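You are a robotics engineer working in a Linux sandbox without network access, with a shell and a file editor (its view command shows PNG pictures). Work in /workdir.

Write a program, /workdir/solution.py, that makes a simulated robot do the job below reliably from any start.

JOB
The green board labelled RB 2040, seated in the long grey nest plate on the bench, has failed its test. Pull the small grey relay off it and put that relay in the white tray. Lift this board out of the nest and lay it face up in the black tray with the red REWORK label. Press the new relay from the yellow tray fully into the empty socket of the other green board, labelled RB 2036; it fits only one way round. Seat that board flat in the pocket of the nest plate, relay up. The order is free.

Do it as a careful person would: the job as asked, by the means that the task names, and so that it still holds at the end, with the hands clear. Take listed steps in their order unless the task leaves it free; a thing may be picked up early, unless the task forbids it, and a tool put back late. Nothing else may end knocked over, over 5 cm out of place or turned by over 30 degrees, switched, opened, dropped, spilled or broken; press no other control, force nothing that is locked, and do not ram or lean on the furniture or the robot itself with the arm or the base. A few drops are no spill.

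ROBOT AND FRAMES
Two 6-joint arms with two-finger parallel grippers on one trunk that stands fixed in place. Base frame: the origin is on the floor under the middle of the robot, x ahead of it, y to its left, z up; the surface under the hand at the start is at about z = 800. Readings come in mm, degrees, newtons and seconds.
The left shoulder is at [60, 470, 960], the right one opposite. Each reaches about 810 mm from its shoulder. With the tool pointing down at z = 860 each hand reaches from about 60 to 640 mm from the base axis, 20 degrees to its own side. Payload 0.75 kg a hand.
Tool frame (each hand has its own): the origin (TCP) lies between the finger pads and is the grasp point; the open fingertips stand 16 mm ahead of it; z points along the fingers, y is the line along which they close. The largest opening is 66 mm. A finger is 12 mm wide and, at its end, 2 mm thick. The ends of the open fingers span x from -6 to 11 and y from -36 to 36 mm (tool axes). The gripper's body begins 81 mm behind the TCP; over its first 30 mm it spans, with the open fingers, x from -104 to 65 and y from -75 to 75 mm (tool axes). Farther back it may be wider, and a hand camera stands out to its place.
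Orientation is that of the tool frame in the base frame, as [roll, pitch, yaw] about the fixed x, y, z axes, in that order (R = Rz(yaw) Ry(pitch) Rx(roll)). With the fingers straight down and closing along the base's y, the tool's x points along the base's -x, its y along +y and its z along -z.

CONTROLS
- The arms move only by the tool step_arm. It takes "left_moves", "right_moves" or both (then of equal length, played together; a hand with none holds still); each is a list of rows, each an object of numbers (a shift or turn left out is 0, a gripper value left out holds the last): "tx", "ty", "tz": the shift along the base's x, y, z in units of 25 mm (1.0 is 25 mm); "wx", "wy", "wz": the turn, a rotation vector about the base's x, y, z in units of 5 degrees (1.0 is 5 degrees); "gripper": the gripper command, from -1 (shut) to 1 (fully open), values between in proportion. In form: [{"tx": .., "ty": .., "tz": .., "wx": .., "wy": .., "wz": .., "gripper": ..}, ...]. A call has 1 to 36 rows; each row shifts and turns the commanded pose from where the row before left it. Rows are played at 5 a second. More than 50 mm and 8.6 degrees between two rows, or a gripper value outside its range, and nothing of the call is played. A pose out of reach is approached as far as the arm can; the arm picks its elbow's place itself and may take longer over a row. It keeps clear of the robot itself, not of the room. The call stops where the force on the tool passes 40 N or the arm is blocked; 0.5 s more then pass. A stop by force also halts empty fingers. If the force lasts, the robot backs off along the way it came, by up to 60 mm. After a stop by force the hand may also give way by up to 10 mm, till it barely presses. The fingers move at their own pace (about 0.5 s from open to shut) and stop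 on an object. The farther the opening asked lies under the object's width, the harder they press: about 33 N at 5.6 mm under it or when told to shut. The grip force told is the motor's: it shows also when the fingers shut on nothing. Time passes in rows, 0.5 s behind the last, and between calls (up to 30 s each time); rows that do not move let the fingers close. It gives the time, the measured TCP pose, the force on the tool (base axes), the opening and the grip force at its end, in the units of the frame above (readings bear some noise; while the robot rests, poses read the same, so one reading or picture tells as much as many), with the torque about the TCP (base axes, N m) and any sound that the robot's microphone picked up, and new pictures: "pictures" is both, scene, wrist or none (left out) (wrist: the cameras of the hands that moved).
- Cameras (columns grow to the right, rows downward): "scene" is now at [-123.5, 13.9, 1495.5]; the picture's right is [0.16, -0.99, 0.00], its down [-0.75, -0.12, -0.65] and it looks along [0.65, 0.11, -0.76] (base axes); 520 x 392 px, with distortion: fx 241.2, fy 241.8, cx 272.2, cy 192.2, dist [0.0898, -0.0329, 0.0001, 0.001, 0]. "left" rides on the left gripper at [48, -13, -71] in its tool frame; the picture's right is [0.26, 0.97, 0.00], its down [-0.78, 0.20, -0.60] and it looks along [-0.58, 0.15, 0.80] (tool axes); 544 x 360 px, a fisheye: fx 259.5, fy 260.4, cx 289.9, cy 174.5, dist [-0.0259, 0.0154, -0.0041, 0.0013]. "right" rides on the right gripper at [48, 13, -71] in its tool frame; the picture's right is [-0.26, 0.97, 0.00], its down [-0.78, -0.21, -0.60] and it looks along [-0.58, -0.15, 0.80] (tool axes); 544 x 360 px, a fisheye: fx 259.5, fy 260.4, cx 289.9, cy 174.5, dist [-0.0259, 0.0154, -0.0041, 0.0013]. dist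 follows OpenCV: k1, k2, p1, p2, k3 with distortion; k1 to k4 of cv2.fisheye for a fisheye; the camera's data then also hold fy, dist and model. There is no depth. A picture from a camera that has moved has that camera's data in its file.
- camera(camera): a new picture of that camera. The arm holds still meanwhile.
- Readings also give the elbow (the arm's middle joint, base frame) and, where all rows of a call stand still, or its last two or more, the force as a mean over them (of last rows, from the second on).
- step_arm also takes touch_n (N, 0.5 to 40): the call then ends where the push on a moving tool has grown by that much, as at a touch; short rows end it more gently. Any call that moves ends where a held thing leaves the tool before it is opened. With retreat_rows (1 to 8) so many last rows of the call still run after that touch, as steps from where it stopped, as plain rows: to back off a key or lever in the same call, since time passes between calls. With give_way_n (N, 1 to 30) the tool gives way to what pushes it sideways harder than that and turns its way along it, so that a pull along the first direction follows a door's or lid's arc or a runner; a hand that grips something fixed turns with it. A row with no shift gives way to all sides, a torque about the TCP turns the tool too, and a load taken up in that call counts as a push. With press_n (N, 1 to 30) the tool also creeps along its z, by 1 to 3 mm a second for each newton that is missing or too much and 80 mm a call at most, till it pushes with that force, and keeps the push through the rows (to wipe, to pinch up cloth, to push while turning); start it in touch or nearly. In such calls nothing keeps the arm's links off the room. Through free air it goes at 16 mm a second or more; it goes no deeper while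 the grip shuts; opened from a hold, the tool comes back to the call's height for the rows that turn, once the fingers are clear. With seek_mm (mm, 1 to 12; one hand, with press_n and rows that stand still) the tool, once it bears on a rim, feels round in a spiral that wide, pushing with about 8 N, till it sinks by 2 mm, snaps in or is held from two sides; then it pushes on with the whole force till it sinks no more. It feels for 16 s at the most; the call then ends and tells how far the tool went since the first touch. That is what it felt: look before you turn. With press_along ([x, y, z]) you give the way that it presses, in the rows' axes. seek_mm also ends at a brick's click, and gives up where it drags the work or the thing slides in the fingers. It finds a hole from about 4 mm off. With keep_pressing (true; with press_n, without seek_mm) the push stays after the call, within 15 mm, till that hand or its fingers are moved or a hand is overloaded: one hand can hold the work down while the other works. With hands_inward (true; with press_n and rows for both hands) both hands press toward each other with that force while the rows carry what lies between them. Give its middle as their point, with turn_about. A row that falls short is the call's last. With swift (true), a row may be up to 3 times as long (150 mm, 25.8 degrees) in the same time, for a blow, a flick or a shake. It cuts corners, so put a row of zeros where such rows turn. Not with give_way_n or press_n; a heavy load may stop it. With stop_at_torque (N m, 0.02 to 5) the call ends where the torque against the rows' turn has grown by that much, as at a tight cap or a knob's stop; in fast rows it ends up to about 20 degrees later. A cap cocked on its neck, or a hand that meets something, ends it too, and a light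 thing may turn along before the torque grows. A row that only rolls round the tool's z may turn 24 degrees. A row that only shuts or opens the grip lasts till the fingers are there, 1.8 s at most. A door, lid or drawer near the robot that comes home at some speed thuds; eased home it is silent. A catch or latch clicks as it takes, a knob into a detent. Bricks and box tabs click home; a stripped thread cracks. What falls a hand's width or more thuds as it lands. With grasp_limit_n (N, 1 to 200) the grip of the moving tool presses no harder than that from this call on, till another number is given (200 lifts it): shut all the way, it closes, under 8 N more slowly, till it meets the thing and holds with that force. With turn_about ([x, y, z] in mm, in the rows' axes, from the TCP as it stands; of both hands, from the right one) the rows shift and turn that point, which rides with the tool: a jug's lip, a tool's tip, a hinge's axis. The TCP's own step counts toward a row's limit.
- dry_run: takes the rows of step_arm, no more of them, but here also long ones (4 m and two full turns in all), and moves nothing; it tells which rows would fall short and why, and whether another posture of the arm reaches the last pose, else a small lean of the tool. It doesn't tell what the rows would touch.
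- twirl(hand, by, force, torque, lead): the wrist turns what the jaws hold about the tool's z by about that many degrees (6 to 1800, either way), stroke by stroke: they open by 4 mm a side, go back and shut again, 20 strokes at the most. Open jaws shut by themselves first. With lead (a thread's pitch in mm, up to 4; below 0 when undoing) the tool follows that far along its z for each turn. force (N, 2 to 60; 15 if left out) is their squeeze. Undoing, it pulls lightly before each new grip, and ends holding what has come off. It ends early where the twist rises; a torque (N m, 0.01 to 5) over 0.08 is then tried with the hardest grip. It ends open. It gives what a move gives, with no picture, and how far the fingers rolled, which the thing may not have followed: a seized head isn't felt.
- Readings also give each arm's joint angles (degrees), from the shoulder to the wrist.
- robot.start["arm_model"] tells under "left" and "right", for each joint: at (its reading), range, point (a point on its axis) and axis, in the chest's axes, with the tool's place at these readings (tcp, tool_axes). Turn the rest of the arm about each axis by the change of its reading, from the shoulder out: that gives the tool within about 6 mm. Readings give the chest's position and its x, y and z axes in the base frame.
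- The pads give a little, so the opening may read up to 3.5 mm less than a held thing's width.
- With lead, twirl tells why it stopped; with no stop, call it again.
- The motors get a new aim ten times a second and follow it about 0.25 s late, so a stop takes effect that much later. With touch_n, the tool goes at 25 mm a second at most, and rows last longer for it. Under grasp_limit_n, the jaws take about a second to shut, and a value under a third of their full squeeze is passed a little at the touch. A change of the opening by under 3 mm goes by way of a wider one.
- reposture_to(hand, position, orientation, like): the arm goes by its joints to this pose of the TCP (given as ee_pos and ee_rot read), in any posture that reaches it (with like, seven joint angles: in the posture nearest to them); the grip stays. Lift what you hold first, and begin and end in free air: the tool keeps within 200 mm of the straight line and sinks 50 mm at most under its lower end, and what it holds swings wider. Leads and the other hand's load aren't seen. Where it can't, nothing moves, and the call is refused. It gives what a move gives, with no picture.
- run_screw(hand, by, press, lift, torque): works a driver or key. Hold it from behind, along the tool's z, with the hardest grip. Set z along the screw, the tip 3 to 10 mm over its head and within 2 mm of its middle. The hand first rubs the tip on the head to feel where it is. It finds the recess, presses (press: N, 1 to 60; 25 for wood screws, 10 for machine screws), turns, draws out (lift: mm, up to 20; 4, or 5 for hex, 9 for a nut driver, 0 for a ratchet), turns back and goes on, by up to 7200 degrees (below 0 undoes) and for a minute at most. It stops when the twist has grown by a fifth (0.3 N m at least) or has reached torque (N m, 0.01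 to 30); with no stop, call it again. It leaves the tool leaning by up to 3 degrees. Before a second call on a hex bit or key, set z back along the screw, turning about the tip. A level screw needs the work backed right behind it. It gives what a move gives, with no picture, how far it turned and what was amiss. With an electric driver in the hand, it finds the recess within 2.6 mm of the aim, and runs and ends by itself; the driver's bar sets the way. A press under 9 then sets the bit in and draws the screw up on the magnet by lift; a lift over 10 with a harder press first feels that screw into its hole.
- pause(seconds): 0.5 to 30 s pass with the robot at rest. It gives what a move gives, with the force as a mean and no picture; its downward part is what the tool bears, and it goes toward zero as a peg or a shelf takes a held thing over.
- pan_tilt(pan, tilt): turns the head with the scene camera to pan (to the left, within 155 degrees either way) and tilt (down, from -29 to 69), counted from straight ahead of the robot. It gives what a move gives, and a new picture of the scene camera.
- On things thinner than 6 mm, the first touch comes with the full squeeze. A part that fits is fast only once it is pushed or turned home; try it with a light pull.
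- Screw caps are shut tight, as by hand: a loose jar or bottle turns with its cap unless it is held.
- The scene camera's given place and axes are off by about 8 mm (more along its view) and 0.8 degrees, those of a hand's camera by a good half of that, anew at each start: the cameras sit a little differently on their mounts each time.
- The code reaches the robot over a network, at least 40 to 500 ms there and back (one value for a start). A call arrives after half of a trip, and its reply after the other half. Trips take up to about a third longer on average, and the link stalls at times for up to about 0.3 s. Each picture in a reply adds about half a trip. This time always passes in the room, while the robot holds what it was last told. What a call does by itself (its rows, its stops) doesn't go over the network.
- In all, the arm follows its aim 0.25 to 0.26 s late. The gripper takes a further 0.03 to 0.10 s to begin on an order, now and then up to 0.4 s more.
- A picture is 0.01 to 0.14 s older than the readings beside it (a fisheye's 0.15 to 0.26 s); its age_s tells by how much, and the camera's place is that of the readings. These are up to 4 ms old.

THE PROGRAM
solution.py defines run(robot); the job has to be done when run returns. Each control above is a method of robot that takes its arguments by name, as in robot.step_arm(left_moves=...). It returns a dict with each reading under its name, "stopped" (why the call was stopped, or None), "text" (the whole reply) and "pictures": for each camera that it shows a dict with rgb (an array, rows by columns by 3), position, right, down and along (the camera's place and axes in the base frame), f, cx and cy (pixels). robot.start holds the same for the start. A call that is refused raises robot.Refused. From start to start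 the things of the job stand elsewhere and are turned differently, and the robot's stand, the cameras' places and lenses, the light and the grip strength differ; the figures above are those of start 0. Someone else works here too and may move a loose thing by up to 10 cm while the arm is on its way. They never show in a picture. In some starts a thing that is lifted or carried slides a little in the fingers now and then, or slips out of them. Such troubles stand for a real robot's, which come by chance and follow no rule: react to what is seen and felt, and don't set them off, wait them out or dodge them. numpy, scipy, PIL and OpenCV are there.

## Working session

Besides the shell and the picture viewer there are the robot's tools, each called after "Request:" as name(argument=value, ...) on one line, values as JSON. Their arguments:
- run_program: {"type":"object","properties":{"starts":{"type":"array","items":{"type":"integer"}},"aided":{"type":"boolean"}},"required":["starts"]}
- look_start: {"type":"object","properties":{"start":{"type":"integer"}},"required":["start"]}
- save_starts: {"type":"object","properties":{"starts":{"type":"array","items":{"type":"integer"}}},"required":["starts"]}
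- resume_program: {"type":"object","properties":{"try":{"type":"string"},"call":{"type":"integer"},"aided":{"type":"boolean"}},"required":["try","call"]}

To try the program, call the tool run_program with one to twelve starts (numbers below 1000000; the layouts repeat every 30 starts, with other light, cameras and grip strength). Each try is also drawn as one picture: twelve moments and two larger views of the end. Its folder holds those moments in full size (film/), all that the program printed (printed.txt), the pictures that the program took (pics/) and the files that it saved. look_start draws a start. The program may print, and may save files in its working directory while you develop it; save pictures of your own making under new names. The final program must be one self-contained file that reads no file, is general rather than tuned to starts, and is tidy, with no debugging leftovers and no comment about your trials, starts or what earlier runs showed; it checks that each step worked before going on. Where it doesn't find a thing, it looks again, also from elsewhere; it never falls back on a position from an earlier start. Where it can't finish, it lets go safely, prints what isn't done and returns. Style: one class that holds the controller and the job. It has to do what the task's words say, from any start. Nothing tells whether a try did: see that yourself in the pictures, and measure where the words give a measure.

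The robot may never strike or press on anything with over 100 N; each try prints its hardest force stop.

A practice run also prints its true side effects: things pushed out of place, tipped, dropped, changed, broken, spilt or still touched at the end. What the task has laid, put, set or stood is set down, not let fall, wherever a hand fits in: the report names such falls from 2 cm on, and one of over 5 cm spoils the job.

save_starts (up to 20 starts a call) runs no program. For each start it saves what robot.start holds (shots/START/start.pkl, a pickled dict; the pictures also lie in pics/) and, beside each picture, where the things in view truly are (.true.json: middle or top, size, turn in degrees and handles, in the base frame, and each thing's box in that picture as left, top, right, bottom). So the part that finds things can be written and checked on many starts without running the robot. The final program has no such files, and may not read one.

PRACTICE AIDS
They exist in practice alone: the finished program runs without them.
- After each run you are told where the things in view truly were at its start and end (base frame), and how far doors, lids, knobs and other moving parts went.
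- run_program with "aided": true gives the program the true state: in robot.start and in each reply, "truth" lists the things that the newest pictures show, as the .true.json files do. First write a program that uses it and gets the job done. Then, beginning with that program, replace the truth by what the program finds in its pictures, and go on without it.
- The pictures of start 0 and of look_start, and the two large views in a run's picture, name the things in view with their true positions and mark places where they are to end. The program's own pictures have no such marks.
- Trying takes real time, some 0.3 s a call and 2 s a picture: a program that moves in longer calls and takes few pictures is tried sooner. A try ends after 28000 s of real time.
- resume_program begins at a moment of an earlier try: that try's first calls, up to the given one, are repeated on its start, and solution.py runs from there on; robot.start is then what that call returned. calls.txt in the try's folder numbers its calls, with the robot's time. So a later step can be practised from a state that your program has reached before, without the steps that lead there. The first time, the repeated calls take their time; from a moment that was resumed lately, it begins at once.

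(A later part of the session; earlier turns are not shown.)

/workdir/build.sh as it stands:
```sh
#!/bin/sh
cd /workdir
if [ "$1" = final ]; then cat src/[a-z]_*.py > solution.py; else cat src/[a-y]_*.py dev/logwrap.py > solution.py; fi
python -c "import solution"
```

Request:
run_program(starts=[38,39,41,42,44,47], aided=true)

```text
start 38: the program ran to its end; ended at 696 s after 236 calls; force stops 0; side effects: none; picture: runs/022_start38/film.png
truly, at the start (base frame, mm): relay board middle [500.0, -108.0, 816.0], turned 90.0 degrees; plug-in relay middle [496.0, -90.0, 820.0], turned 90.0 degrees; weighing tray middle [316.0, -116.0, 817.0], turned 179.0 degrees; rework tray top [330.0, -328.0, 804.0], turned 90.0 degrees; empty-socket board middle [287.0, 63.0, 806.0], turned 74.0 degrees; grey nest pocket top [500.0, -108.0, 809.0], turned 90.0 degrees; rework tray middle [330.0, -328.0, 811.0], turned 90.0 degrees; plug-in relay middle [445.0, 147.0, 810.0], turned 90.0 degrees; relay tray middle [430.0, 172.0, 809.0], turned 90.0 degrees; lid valve lever middle [552.0, -445.0, 896.0], turned to -25.0 degrees (shut -25.0, open 25.0); nest plate middle [500.0, -138.0, 812.0], turned 90.0 degrees
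truly, at the end (base frame, mm): relay board middle [312.0, -289.0, 810.0], turned 94.0 degrees; plug-in relay middle [319.0, -100.0, 810.0], turned -165.0 degrees; weighing tray middle [316.0, -116.0, 817.0], turned 179.0 degrees; rework tray top [330.0, -328.0, 804.0], turned 90.0 degrees; empty-socket board middle [501.0, -105.0, 816.0], turned 90.0 degrees; grey nest pocket top [500.0, -106.0, 809.0], turned 90.0 degrees; rework tray middle [330.0, -328.0, 811.0], turned 90.0 degrees; lid valve lever middle [552.0, -445.0, 896.0], turned to -25.0 degrees (shut -25.0, open 25.0); start button middle [555.0, 547.0, 860.0], slid to -0.0 (shut 0.0, open 4.0); relay tray middle [430.0, 172.0, 809.0], turned 90.0 degrees; emergency stop button middle [620.0, 555.0, 878.0], slid to 0.0 (shut 0.0, open 8.0); tool drawer middle [408.0, -410.0, 617.0], slid to 0.0 (shut 0.0, open 380.0)
truly, parts that move: lid valve lever turns from -25 (shut) to 25 (open) degrees: -25 at the start, -25 to -25 on the way, -25 at the end; start button slides from 0 (shut) to 4 (open) mm: -0 at the start, -0 to -0 on the way, -0 at the end; emergency stop button slides from 0 (shut) to 8 (open) mm: 0 at the start, 0 to 0 on the way, 0 at the end; tool drawer slides from 0 (shut) to 380 (open) mm: 0 at the start, 0 to 0 on the way, 0 at the end; acrylic lid turns from 0 (shut) to 80 (open) degrees: -0 at the start, -0 to -0 on the way, -0 at the end; inner clamp bar turns from 0 (shut) to 88 (open) degrees: 0 at the start, 0 to 0 on the way, 0 at the end; inner toggle clamp turns from 0 (shut) to 58 (open) degrees: -0 at the start, -0 to -0 on the way, -0 at the end; grey nest probes slides from 0 (shut) to 2 (open) mm: -0 at the start, -0 to -0 on the way, -0 at the end
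Trouble: board RB 2040 slipped out of the right hand
Trouble: board RB 2040 slipped out of the right hand
Trouble: board RB 2036 slipped out of the right hand
Done: putting the old relay in the white tray
Done: laying board RB 2040 in the black tray
Done: pressing the new relay into board RB 2036
Done: seating board RB 2036 in the nest

start 39: the program ran to its end; ended at 601 s after 211 calls; force stops 0; side effects: none; picture: runs/022_start39/film.png
truly, at the start (base frame, mm): relay board middle [455.0, 10.0, 816.0], turned 90.0 degrees; plug-in relay middle [451.0, 28.0, 820.0], turned 90.0 degrees; weighing tray middle [275.0, 10.0, 817.0], turned 90.0 degrees; rework tray top [285.0, -210.0, 804.0], turned 90.0 degrees; empty-socket board middle [276.0, 165.0, 806.0], turned 178.0 degrees; grey nest pocket top [455.0, 10.0, 809.0], turned 90.0 degrees; plug-in relay middle [400.0, 265.0, 810.0], turned 90.0 degrees; relay tray middle [385.0, 290.0, 809.0], turned 90.0 degrees; nest plate middle [455.0, -20.0, 812.0], turned 90.0 degrees; rework tray middle [285.0, -210.0, 811.0], turned 90.0 degrees; start button middle [555.0, 497.0, 860.0], slid to -0.0 (shut 0.0, open 4.0); emergency stop button middle [620.0, 505.0, 878.0], slid to 0.0 (shut 0.0, open 8.0); reset button middle [555.0, 555.0, 860.0], slid to -0.0 (shut 0.0, open 4.0)
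truly, at the end (base frame, mm): relay board middle [276.0, -184.0, 810.0], turned 90.0 degrees; plug-in relay middle [273.0, 2.0, 810.0], turned 107.0 degrees; weighing tray middle [275.0, 10.0, 817.0], turned 90.0 degrees; rework tray top [285.0, -210.0, 804.0], turned 90.0 degrees; empty-socket board middle [456.0, 8.0, 816.0], turned 90.0 degrees; grey nest pocket top [455.0, 8.0, 809.0], turned 90.0 degrees; relay tray middle [385.0, 290.0, 809.0], turned 90.0 degrees; rework tray middle [285.0, -210.0, 811.0], turned 90.0 degrees; lid valve lever middle [552.0, -495.0, 896.0], turned to -25.0 degrees (shut -25.0, open 25.0); reset button middle [555.0, 555.0, 860.0], slid to -0.0 (shut 0.0, open 4.0); emergency stop button middle [620.0, 505.0, 878.0], slid to 0.0 (shut 0.0, open 8.0); mode dial middle [580.0, 630.0, 864.0], turned to 0.0 degrees (shut 0.0, open 120.0); tool drawer middle [408.0, -460.0, 617.0], slid to 0.0 (shut 0.0, open 380.0); tester power switch middle [580.0, 698.0, 864.0], turned to 60.0 degrees (shut 0.0, open 60.0)
truly, parts that move: start button slides from 0 (shut) to 4 (open) mm: -0 at the start, -0 to -0 on the way, -0 at the end; emergency stop button slides from 0 (shut) to 8 (open) mm: 0 at the start, 0 to 0 on the way, 0 at the end; reset button slides from 0 (shut) to 4 (open) mm: -0 at the start, -0 to -0 on the way, -0 at the end; mode dial turns from 0 (shut) to 120 (open) degrees: 0 at the start, 0 to 0 on the way, 0 at the end; tester power switch turns from 0 (shut) to 60 (open) degrees: 60 at the start, 60 to 60 on the way, 60 at the end; lid valve lever turns from -25 (shut) to 25 (open) degrees: -25 at the start, -25 to -25 on the way, -25 at the end; tool drawer slides from 0 (shut) to 380 (open) mm: 0 at the start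, 0 to 0 on the way, 0 at the end; acrylic lid turns from 0 (shut) to 80 (open) degrees: -0 at the start, -0 to -0 on the way, -0 at the end
Trouble: board RB 2040 slipped out of the right hand
Trouble: board RB 2036 slipped out of the left hand
Done: putting the old relay in the white tray
Done: laying board RB 2040 in the black tray
Done: pressing the new relay into board RB 2036
Done: seating board RB 2036 in the nest

start 41: the program ran to its end; ended at 613 s after 213 calls; force stops 0; side effects: none; picture: runs/022_start41/film.png
truly, at the start (base frame, mm): relay board middle [500.0, -128.0, 816.0], turned 90.0 degrees; plug-in relay middle [496.0, -110.0, 820.0], turned 90.0 degrees; weighing tray middle [283.0, -71.0, 817.0], turned 91.0 degrees; rework tray top [330.0, -348.0, 804.0], turned 90.0 degrees; empty-socket board middle [273.0, 79.0, 806.0], turned 45.0 degrees; grey nest pocket top [500.0, -128.0, 809.0], turned 90.0 degrees; plug-in relay middle [445.0, 127.0, 810.0], turned 90.0 degrees; rework tray middle [330.0, -348.0, 811.0], turned 90.0 degrees; relay tray middle [430.0, 152.0, 809.0], turned 90.0 degrees; nest plate middle [500.0, -158.0, 812.0], turned 90.0 degrees; lid valve lever middle [552.0, -495.0, 896.0], turned to -25.0 degrees (shut -25.0, open 25.0)
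truly, at the end (base frame, mm): relay board middle [337.0, -351.0, 810.0], turned 88.0 degrees; plug-in relay middle [277.0, -73.0, 810.0], turned 164.0 degrees; weighing tray middle [283.0, -71.0, 817.0], turned 91.0 degrees; rework tray top [330.0, -348.0, 804.0], turned 90.0 degrees; empty-socket board middle [500.0, -127.0, 816.0], turned 90.0 degrees; grey nest pocket top [499.0, -128.0, 809.0], turned 90.0 degrees; rework tray middle [330.0, -348.0, 811.0], turned 90.0 degrees; lid valve lever middle [552.0, -495.0, 896.0], turned to -25.0 degrees (shut -25.0, open 25.0); start button middle [555.0, 497.0, 860.0], slid to -0.0 (shut 0.0, open 4.0); reset button middle [555.0, 555.0, 860.0], slid to -0.0 (shut 0.0, open 4.0); emergency stop button middle [620.0, 505.0, 878.0], slid to 0.0 (shut 0.0, open 8.0); relay tray middle [430.0, 152.0, 809.0], turned 90.0 degrees; tool drawer middle [408.0, -460.0, 617.0], slid to 0.0 (shut 0.0, open 380.0); nest plate middle [499.0, -158.0, 812.0], turned 90.0 degrees
truly, parts that move: lid valve lever turns from -25 (shut) to 25 (open) degrees: -25 at the start, -25 to -25 on the way, -25 at the end; start button slides from 0 (shut) to 4 (open) mm: -0 at the start, -0 to -0 on the way, -0 at the end; tool drawer slides from 0 (shut) to 380 (open) mm: 0 at the start, 0 to 0 on the way, 0 at the end; reset button slides from 0 (shut) to 4 (open) mm: -0 at the start, -0 to -0 on the way, -0 at the end; emergency stop button slides from 0 (shut) to 8 (open) mm: 0 at the start, 0 to 0 on the way, 0 at the end; acrylic lid turns from 0 (shut) to 80 (open) degrees: -0 at the start, -0 to -0 on the way, -0 at the end; inner clamp bar turns from 0 (shut) to 88 (open) degrees: 0 at the start, 0 to 0 on the way, 0 at the end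; mode dial turns from 0 (shut) to 120 (open) degrees: 0 at the start, 0 to 0 on the way, 0 at the end
Trouble: board RB 2040 slipped out of the right hand
Trouble: board RB 2036 slipped out of the right hand
Done: putting the old relay in the white tray
Done: laying board RB 2040 in the black tray
Done: pressing the new relay into board RB 2036
Done: seating board RB 2036 in the nest

start 42: the program ran to its end; ended at 610 s after 201 calls; force stops 0; side effects: none; picture: runs/022_start42/film.png
truly, at the start (base frame, mm): relay board middle [500.0, 111.0, 816.0], turned 90.0 degrees; plug-in relay middle [496.0, 129.0, 820.0], turned 90.0 degrees; weighing tray middle [286.0, 112.0, 817.0], turned 89.0 degrees; rework tray top [330.0, -109.0, 804.0], turned 90.0 degrees; empty-socket board middle [290.0, 265.0, 806.0], turned -119.0 degrees; grey nest pocket top [500.0, 111.0, 809.0], turned 90.0 degrees; rework tray middle [330.0, -109.0, 811.0], turned 90.0 degrees; nest plate middle [500.0, 81.0, 812.0], turned 90.0 degrees; plug-in relay middle [445.0, 366.0, 810.0], turned 90.0 degrees; relay tray middle [430.0, 391.0, 809.0], turned 90.0 degrees; emergency stop button middle [620.0, 555.0, 878.0], slid to 0.0 (shut 0.0, open 8.0)
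truly, at the end (base frame, mm): relay board middle [325.0, -86.0, 810.0], turned 89.0 degrees; plug-in relay middle [300.0, 111.0, 810.0], turned 75.0 degrees; weighing tray middle [286.0, 112.0, 817.0], turned 89.0 degrees; rework tray top [329.0, -109.0, 804.0], turned 90.0 degrees; empty-socket board middle [501.0, 112.0, 816.0], turned 90.0 degrees; grey nest pocket top [500.0, 112.0, 809.0], turned 90.0 degrees; relay tray middle [430.0, 391.0, 809.0], turned 90.0 degrees; lid valve lever middle [552.0, -445.0, 896.0], turned to -25.0 degrees (shut -25.0, open 25.0); emergency stop button middle [620.0, 555.0, 878.0], slid to 0.0 (shut 0.0, open 8.0); rework tray middle [329.0, -109.0, 811.0], turned 90.0 degrees; mode dial middle [580.0, 680.0, 864.0], turned to 0.0 degrees (shut 0.0, open 120.0); tool drawer middle [408.0, -410.0, 617.0], slid to 0.0 (shut 0.0, open 380.0); plug-in relay middle [497.0, 130.0, 820.0], turned 90.0 degrees
truly, parts that move: emergency stop button slides from 0 (shut) to 8 (open) mm: 0 at the start, 0 to 0 on the way, 0 at the end; mode dial turns from 0 (shut) to 120 (open) degrees: 0 at the start, 0 to 0 on the way, 0 at the end; tool drawer slides from 0 (shut) to 380 (open) mm: 0 at the start, 0 to 0 on the way, 0 at the end; lid valve lever turns from -25 (shut) to 25 (open) degrees: -25 at the start, -25 to -25 on the way, -25 at the end; start button slides from 0 (shut) to 4 (open) mm: -0 at the start, -0 to -0 on the way, -0 at the end; reset button slides from 0 (shut) to 4 (open) mm: -0 at the start, -0 to -0 on the way, -0 at the end; acrylic lid turns from 0 (shut) to 80 (open) degrees: -0 at the start, -0 to -0 on the way, -0 at the end; outer clamp bar turns from 0 (shut) to 88 (open) degrees: 0 at the start, 0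 to 0 on the way, 0 at the end
Trouble: board RB 2040 slipped out of the left hand
Trouble: board RB 2036 slipped out of the left hand
Done: putting the old relay in the white tray
Done: laying board RB 2040 in the black tray
Done: pressing the new relay into board RB 2036
Done: seating board RB 2036 in the nest

start 44: the program ran to its end; ended at 606 s after 208 calls; force stops 0; side effects: none; picture: runs/022_start44/film.png
truly, at the start (base frame, mm): relay board middle [500.0, 101.0, 816.0], turned 90.0 degrees; plug-in relay middle [496.0, 119.0, 820.0], turned 90.0 degrees; weighing tray middle [315.0, 96.0, 817.0], turned -178.0 degrees; rework tray top [283.0, -189.0, 804.0], turned -92.0 degrees; empty-socket board middle [274.0, 246.0, 806.0], turned 131.0 degrees; grey nest pocket top [500.0, 101.0, 809.0], turned 90.0 degrees; rework tray middle [283.0, -189.0, 811.0], turned -92.0 degrees; nest plate middle [500.0, 71.0, 812.0], turned 90.0 degrees; plug-in relay middle [445.0, 356.0, 810.0], turned 90.0 degrees; relay tray middle [430.0, 381.0, 809.0], turned 90.0 degrees
truly, at the end (base frame, mm): relay board middle [277.0, -218.0, 810.0], turned 91.0 degrees; plug-in relay middle [310.0, 83.0, 810.0], turned 92.0 degrees; weighing tray middle [315.0, 96.0, 817.0], turned -178.0 degrees; rework tray top [283.0, -189.0, 804.0], turned -92.0 degrees; empty-socket board middle [499.0, 102.0, 816.0], turned 90.0 degrees; grey nest pocket top [499.0, 101.0, 809.0], turned 90.0 degrees; relay tray middle [430.0, 381.0, 809.0], turned 90.0 degrees; lid valve lever middle [552.0, -495.0, 896.0], turned to -25.0 degrees (shut -25.0, open 25.0); rework tray middle [283.0, -189.0, 811.0], turned -92.0 degrees; emergency stop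 button middle [620.0, 505.0, 878.0], slid to 0.0 (shut 0.0, open 8.0); mode dial middle [580.0, 630.0, 864.0], turned to 0.0 degrees (shut 0.0, open 120.0); tool drawer middle [408.0, -460.0, 617.0], slid to 0.0 (shut 0.0, open 380.0); tester power switch middle [580.0, 698.0, 864.0], turned to 60.0 degrees (shut 0.0, open 60.0)
truly, parts that move: reset button slides from 0 (shut) to 4 (open) mm: -0 at the start, -0 to -0 on the way, -0 at the end; emergency stop button slides from 0 (shut) to 8 (open) mm: 0 at the start, 0 to 0 on the way, 0 at the end; mode dial turns from 0 (shut) to 120 (open) degrees: 0 at the start, 0 to 0 on the way, 0 at the end; tester power switch turns from 0 (shut) to 60 (open) degrees: 60 at the start, 60 to 60 on the way, 60 at the end; lid valve lever turns from -25 (shut) to 25 (open) degrees: -25 at the start, -25 to -25 on the way, -25 at the end; tool drawer slides from 0 (shut) to 380 (open) mm: 0 at the start, 0 to 0 on the way, 0 at the end; start button slides from 0 (shut) to 4 (open) mm: -0 at the start, -0 to -0 on the way, -0 at the end; acrylic lid turns from 0 (shut) to 80 (open) degrees: -0 at the start, -0 to -0 on the way, -0 at the end
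Trouble: board RB 2040 slipped out of the left hand
Trouble: board RB 2036 slipped out of the left hand
Done: putting the old relay in the white tray
Done: laying board RB 2040 in the black tray
Done: pressing the new relay into board RB 2036
Done: seating board RB 2036 in the nest

start 47: the program ran to its end; ended at 541 s after 182 calls; force stops 0; side effects: none; picture: runs/022_start47/film.png
truly, at the start (base frame, mm): relay board middle [500.0, -114.0, 816.0], turned 90.0 degrees; plug-in relay middle [496.0, -96.0, 820.0], turned 90.0 degrees; weighing tray middle [313.0, -92.0, 817.0], turned -79.0 degrees; rework tray top [330.0, -334.0, 804.0], turned 90.0 degrees; empty-socket board middle [274.0, 150.0, 806.0], turned 48.0 degrees; grey nest pocket top [500.0, -114.0, 809.0], turned 90.0 degrees; rework tray middle [330.0, -334.0, 811.0], turned 90.0 degrees; plug-in relay middle [445.0, 141.0, 810.0], turned 90.0 degrees; relay tray middle [430.0, 166.0, 809.0], turned 90.0 degrees; lid valve lever middle [552.0, -445.0, 896.0], turned to -25.0 degrees (shut -25.0, open 25.0); nest plate middle [500.0, -144.0, 812.0], turned 90.0 degrees
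truly, at the end (base frame, mm): relay board middle [355.0, -259.0, 810.0], turned 90.0 degrees; plug-in relay middle [317.0, -72.0, 810.0], turned 100.0 degrees; weighing tray middle [313.0, -91.0, 817.0], turned -79.0 degrees; rework tray top [329.0, -334.0, 804.0], turned 90.0 degrees; empty-socket board middle [501.0, -113.0, 816.0], turned 90.0 degrees; grey nest pocket top [500.0, -113.0, 809.0], turned 90.0 degrees; rework tray middle [329.0, -334.0, 811.0], turned 90.0 degrees; lid valve lever middle [552.0, -445.0, 896.0], turned to -25.0 degrees (shut -25.0, open 25.0); start button middle [555.0, 547.0, 860.0], slid to -0.0 (shut 0.0, open 4.0); reset button middle [555.0, 605.0, 860.0], slid to -0.0 (shut 0.0, open 4.0); relay tray middle [430.0, 166.0, 809.0], turned 90.0 degrees; emergency stop button middle [620.0, 555.0, 878.0], slid to 0.0 (shut 0.0, open 8.0); mode dial middle [580.0, 680.0, 864.0], turned to 0.0 degrees (shut 0.0, open 120.0); tool drawer middle [408.0, -410.0, 617.0], slid to 0.0 (shut 0.0, open 380.0)
truly, parts that move: lid valve lever turns from -25 (shut) to 25 (open) degrees: -25 at the start, -25 to -25 on the way, -25 at the end; start button slides from 0 (shut) to 4 (open) mm: -0 at the start, -0 to -0 on the way, -0 at the end; reset button slides from 0 (shut) to 4 (open) mm: -0 at the start, -0 to -0 on the way, -0 at the end; emergency stop button slides from 0 (shut) to 8 (open) mm: 0 at the start, 0 to 0 on the way, 0 at the end; mode dial turns from 0 (shut) to 120 (open) degrees: 0 at the start, 0 to 0 on the way, 0 at the end; tool drawer slides from 0 (shut) to 380 (open) mm: 0 at the start, 0 to 0 on the way, 0 at the end; acrylic lid turns from 0 (shut) to 80 (open) degrees: -0 at the start, -0 to -0 on the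 way, -0 at the end; inner clamp bar turns from 0 (shut) to 88 (open) degrees: 0 at the start, 0 to 0 on the way, 0 at the end
Trouble: board RB 2040 slipped out of the right hand
Trouble: board RB 2036 slipped out of the right hand
Done: putting the old relay in the white tray
Done: laying board RB 2040 in the black tray
Done: pressing the new relay into board RB 2036
Done: seating board RB 2036 in the nest
```

```bash
cd /workdir; cp -r src old/src_022; ./build.sh final; python - <<'E'
import re,ast
s=open('solution.py').read();t=ast.parse(s)
names=set()
for n in ast.walk(t):
    if isinstance(n,(ast.FunctionDef,ast.ClassDef)): names.add(n.name)
    if isinstance(n,ast.Name) and isinstance(n.ctx,ast.Store): names.add(n.id)
    if isinstance(n,ast.Attribute) and isinstance(n.ctx,ast.Store): names.add(n.attr)
    if isinstance(n,ast.alias): names.add(n.asname or n.name)
print('unused',[n for n in names if len(re.findall(r'\b%s\b'%n,s))<2])
for f in ast.walk(t):
    if isinstance(f,ast.FunctionDef):
        used={n.id for n in ast.walk(f) if isinstance(n,ast.Name) and isinstance(n.ctx,ast.Load)}
        st={n.id for n in ast.walk(f) if isinstance(n,ast.Name) and isinstance(n.ctx,ast.Store)}|{a.arg for a in f.args.args}
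        if st-used-{'_'}: print(f.name,st-used-{'_'})
print([(i+1,len(l)) for i,l in enumerate(s.splitlines()) if len(l)>120], len(s.splitlines()))
E
sed -n 1,30p src/a_geom.py; cat src/z_run.py; cat dev/t_plan.py
```

```text
unused ['least_squares', 'run', '__init__']
see_nest {'hand'}
[(335, 124), (370, 134), (383, 133), (401, 121), (445, 125), (545, 134), (665, 123), (682, 121), (685, 129), (941, 124), (1045, 130), (1052, 131), (1075, 121), (1128, 122), (1180, 122), (1195, 121), (1199, 130), (1202, 129), (1209, 129), (1311, 122), (1319, 125), (1324, 136), (1338, 121), (1392, 121), (1415, 121), (1439, 122), (1460, 128), (1526, 132), (1566, 124), (1583, 125)] 1647
import re
from itertools import product

import cv2
import numpy as np
from scipy import ndimage
from scipy.optimize import least_squares
from scipy.spatial import cKDTree
from scipy.spatial.transform import Rotation

# ---------------------------------------------------------------- rigid poses (mm, degrees)

inv, norm = np.linalg.inv, np.linalg.norm


def pose(turn=None, place=(0, 0, 0)):
    out = np.eye(4)
    out[:3, 3] = place
    if turn is not None:
        out[:3, :3] = turn
    return out


def shift(x=0.0, y=0.0, z=0.0):
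    return pose(place=(x, y, z))


def spin(x=0.0, y=0.0, z=0.0):
    return pose(cv2.Rodrigues(np.radians([x, y, z]).astype(float))[0])



def run(robot):
    RelayJob(robot).work()
from lib import *
class R: pass
def desc(G):
    d=G@shift(*TIP)@inv(DOWN);y,p,r=Rotation.from_matrix(d[:3,:3]).as_euler('ZYX',degrees=True);return '(%.0f,%.0f|y%.0f p%.0f)'%(*d[:2,3],y,p)
def P(M): return '(%.0f,%.0f,%.0f)'%(*M[:2,3],yaw_of(M))
def job(s):
    o=pickle.load(open(f'../shots/{s}/start.pkl','rb'));r=R();r.start=o;j=RelayJob(r)
    c=o['pictures']['scene'];c['pose']=given_pose(c);c['open']=np.ones(c['rgb'].shape[:2],np.float32)
    T={}
    for f in glob.glob(f'../shots/{s}/pics/*.true.json'):
        for t in json.load(open(f))['things']: T[t['name']]=t
    for k,n,z in (('white','weighing tray',800),('black','rework tray',800),('yellow','relay tray',800),(OLD_BOARD,'relay board',811.6),('nest','relay board',811.6),(NEW_BOARD,'empty-socket board',801.6)):
        t=T[n];j.place[k]=flat(*t.get('centre',t.get('top'))[:2],z,t['yaw'])
    c['colours']=colour_maps(c);w=best_outlines(*outline_scores(c,'white'))[0][0];c['pose']=shift(*(j.place['white']-w)[:3,3])@c['pose']
    j.bare=top_view(c,c['colours']['bare'],0);return j
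if __name__=='__main__':
  for s in map(int,sys.argv[1:]):
    j=job(s);t0=time.time();line=f'{s} nest{P(j.place["nest"])} '
    def st(h,M,n): return '%.1f/e%.0f'%(j.strain(h,M[None],j.obstacles(n))[0],inverse(j.chain[h],M)[2])
    try:
        sp,p,g,ho=j.plan_pull();line+=f'{p} {desc(g)} spot{P(sp)} tray={j.in_tray("black",sp)} {st(p,sp@g,OLD_BOARD)} hold{desc(ho)} {st(OTHER[p],sp@ho,OLD_BOARD)} ap {hands_apart(**{p:g,OTHER[p]:ho}):.0f} t{time.time()-t0:.0f}'
    except Trouble as e: line+=str(e)
    j.place[OLD_BOARD]=j.goals(OLD_BOARD)[4];j.plugged={NEW_BOARD};line+=' ||';t0=time.time()
    try:
        for _ in range(3):
            h,g,t,f=j.plan_carry(NEW_BOARD,j.place['nest'][None]);line+=f' {h}';j.place[NEW_BOARD]=t
            if f: break
    except Trouble as e: line+=str(e)
    print(line,'t%.0f'%(time.time()-t0),flush=True)
```

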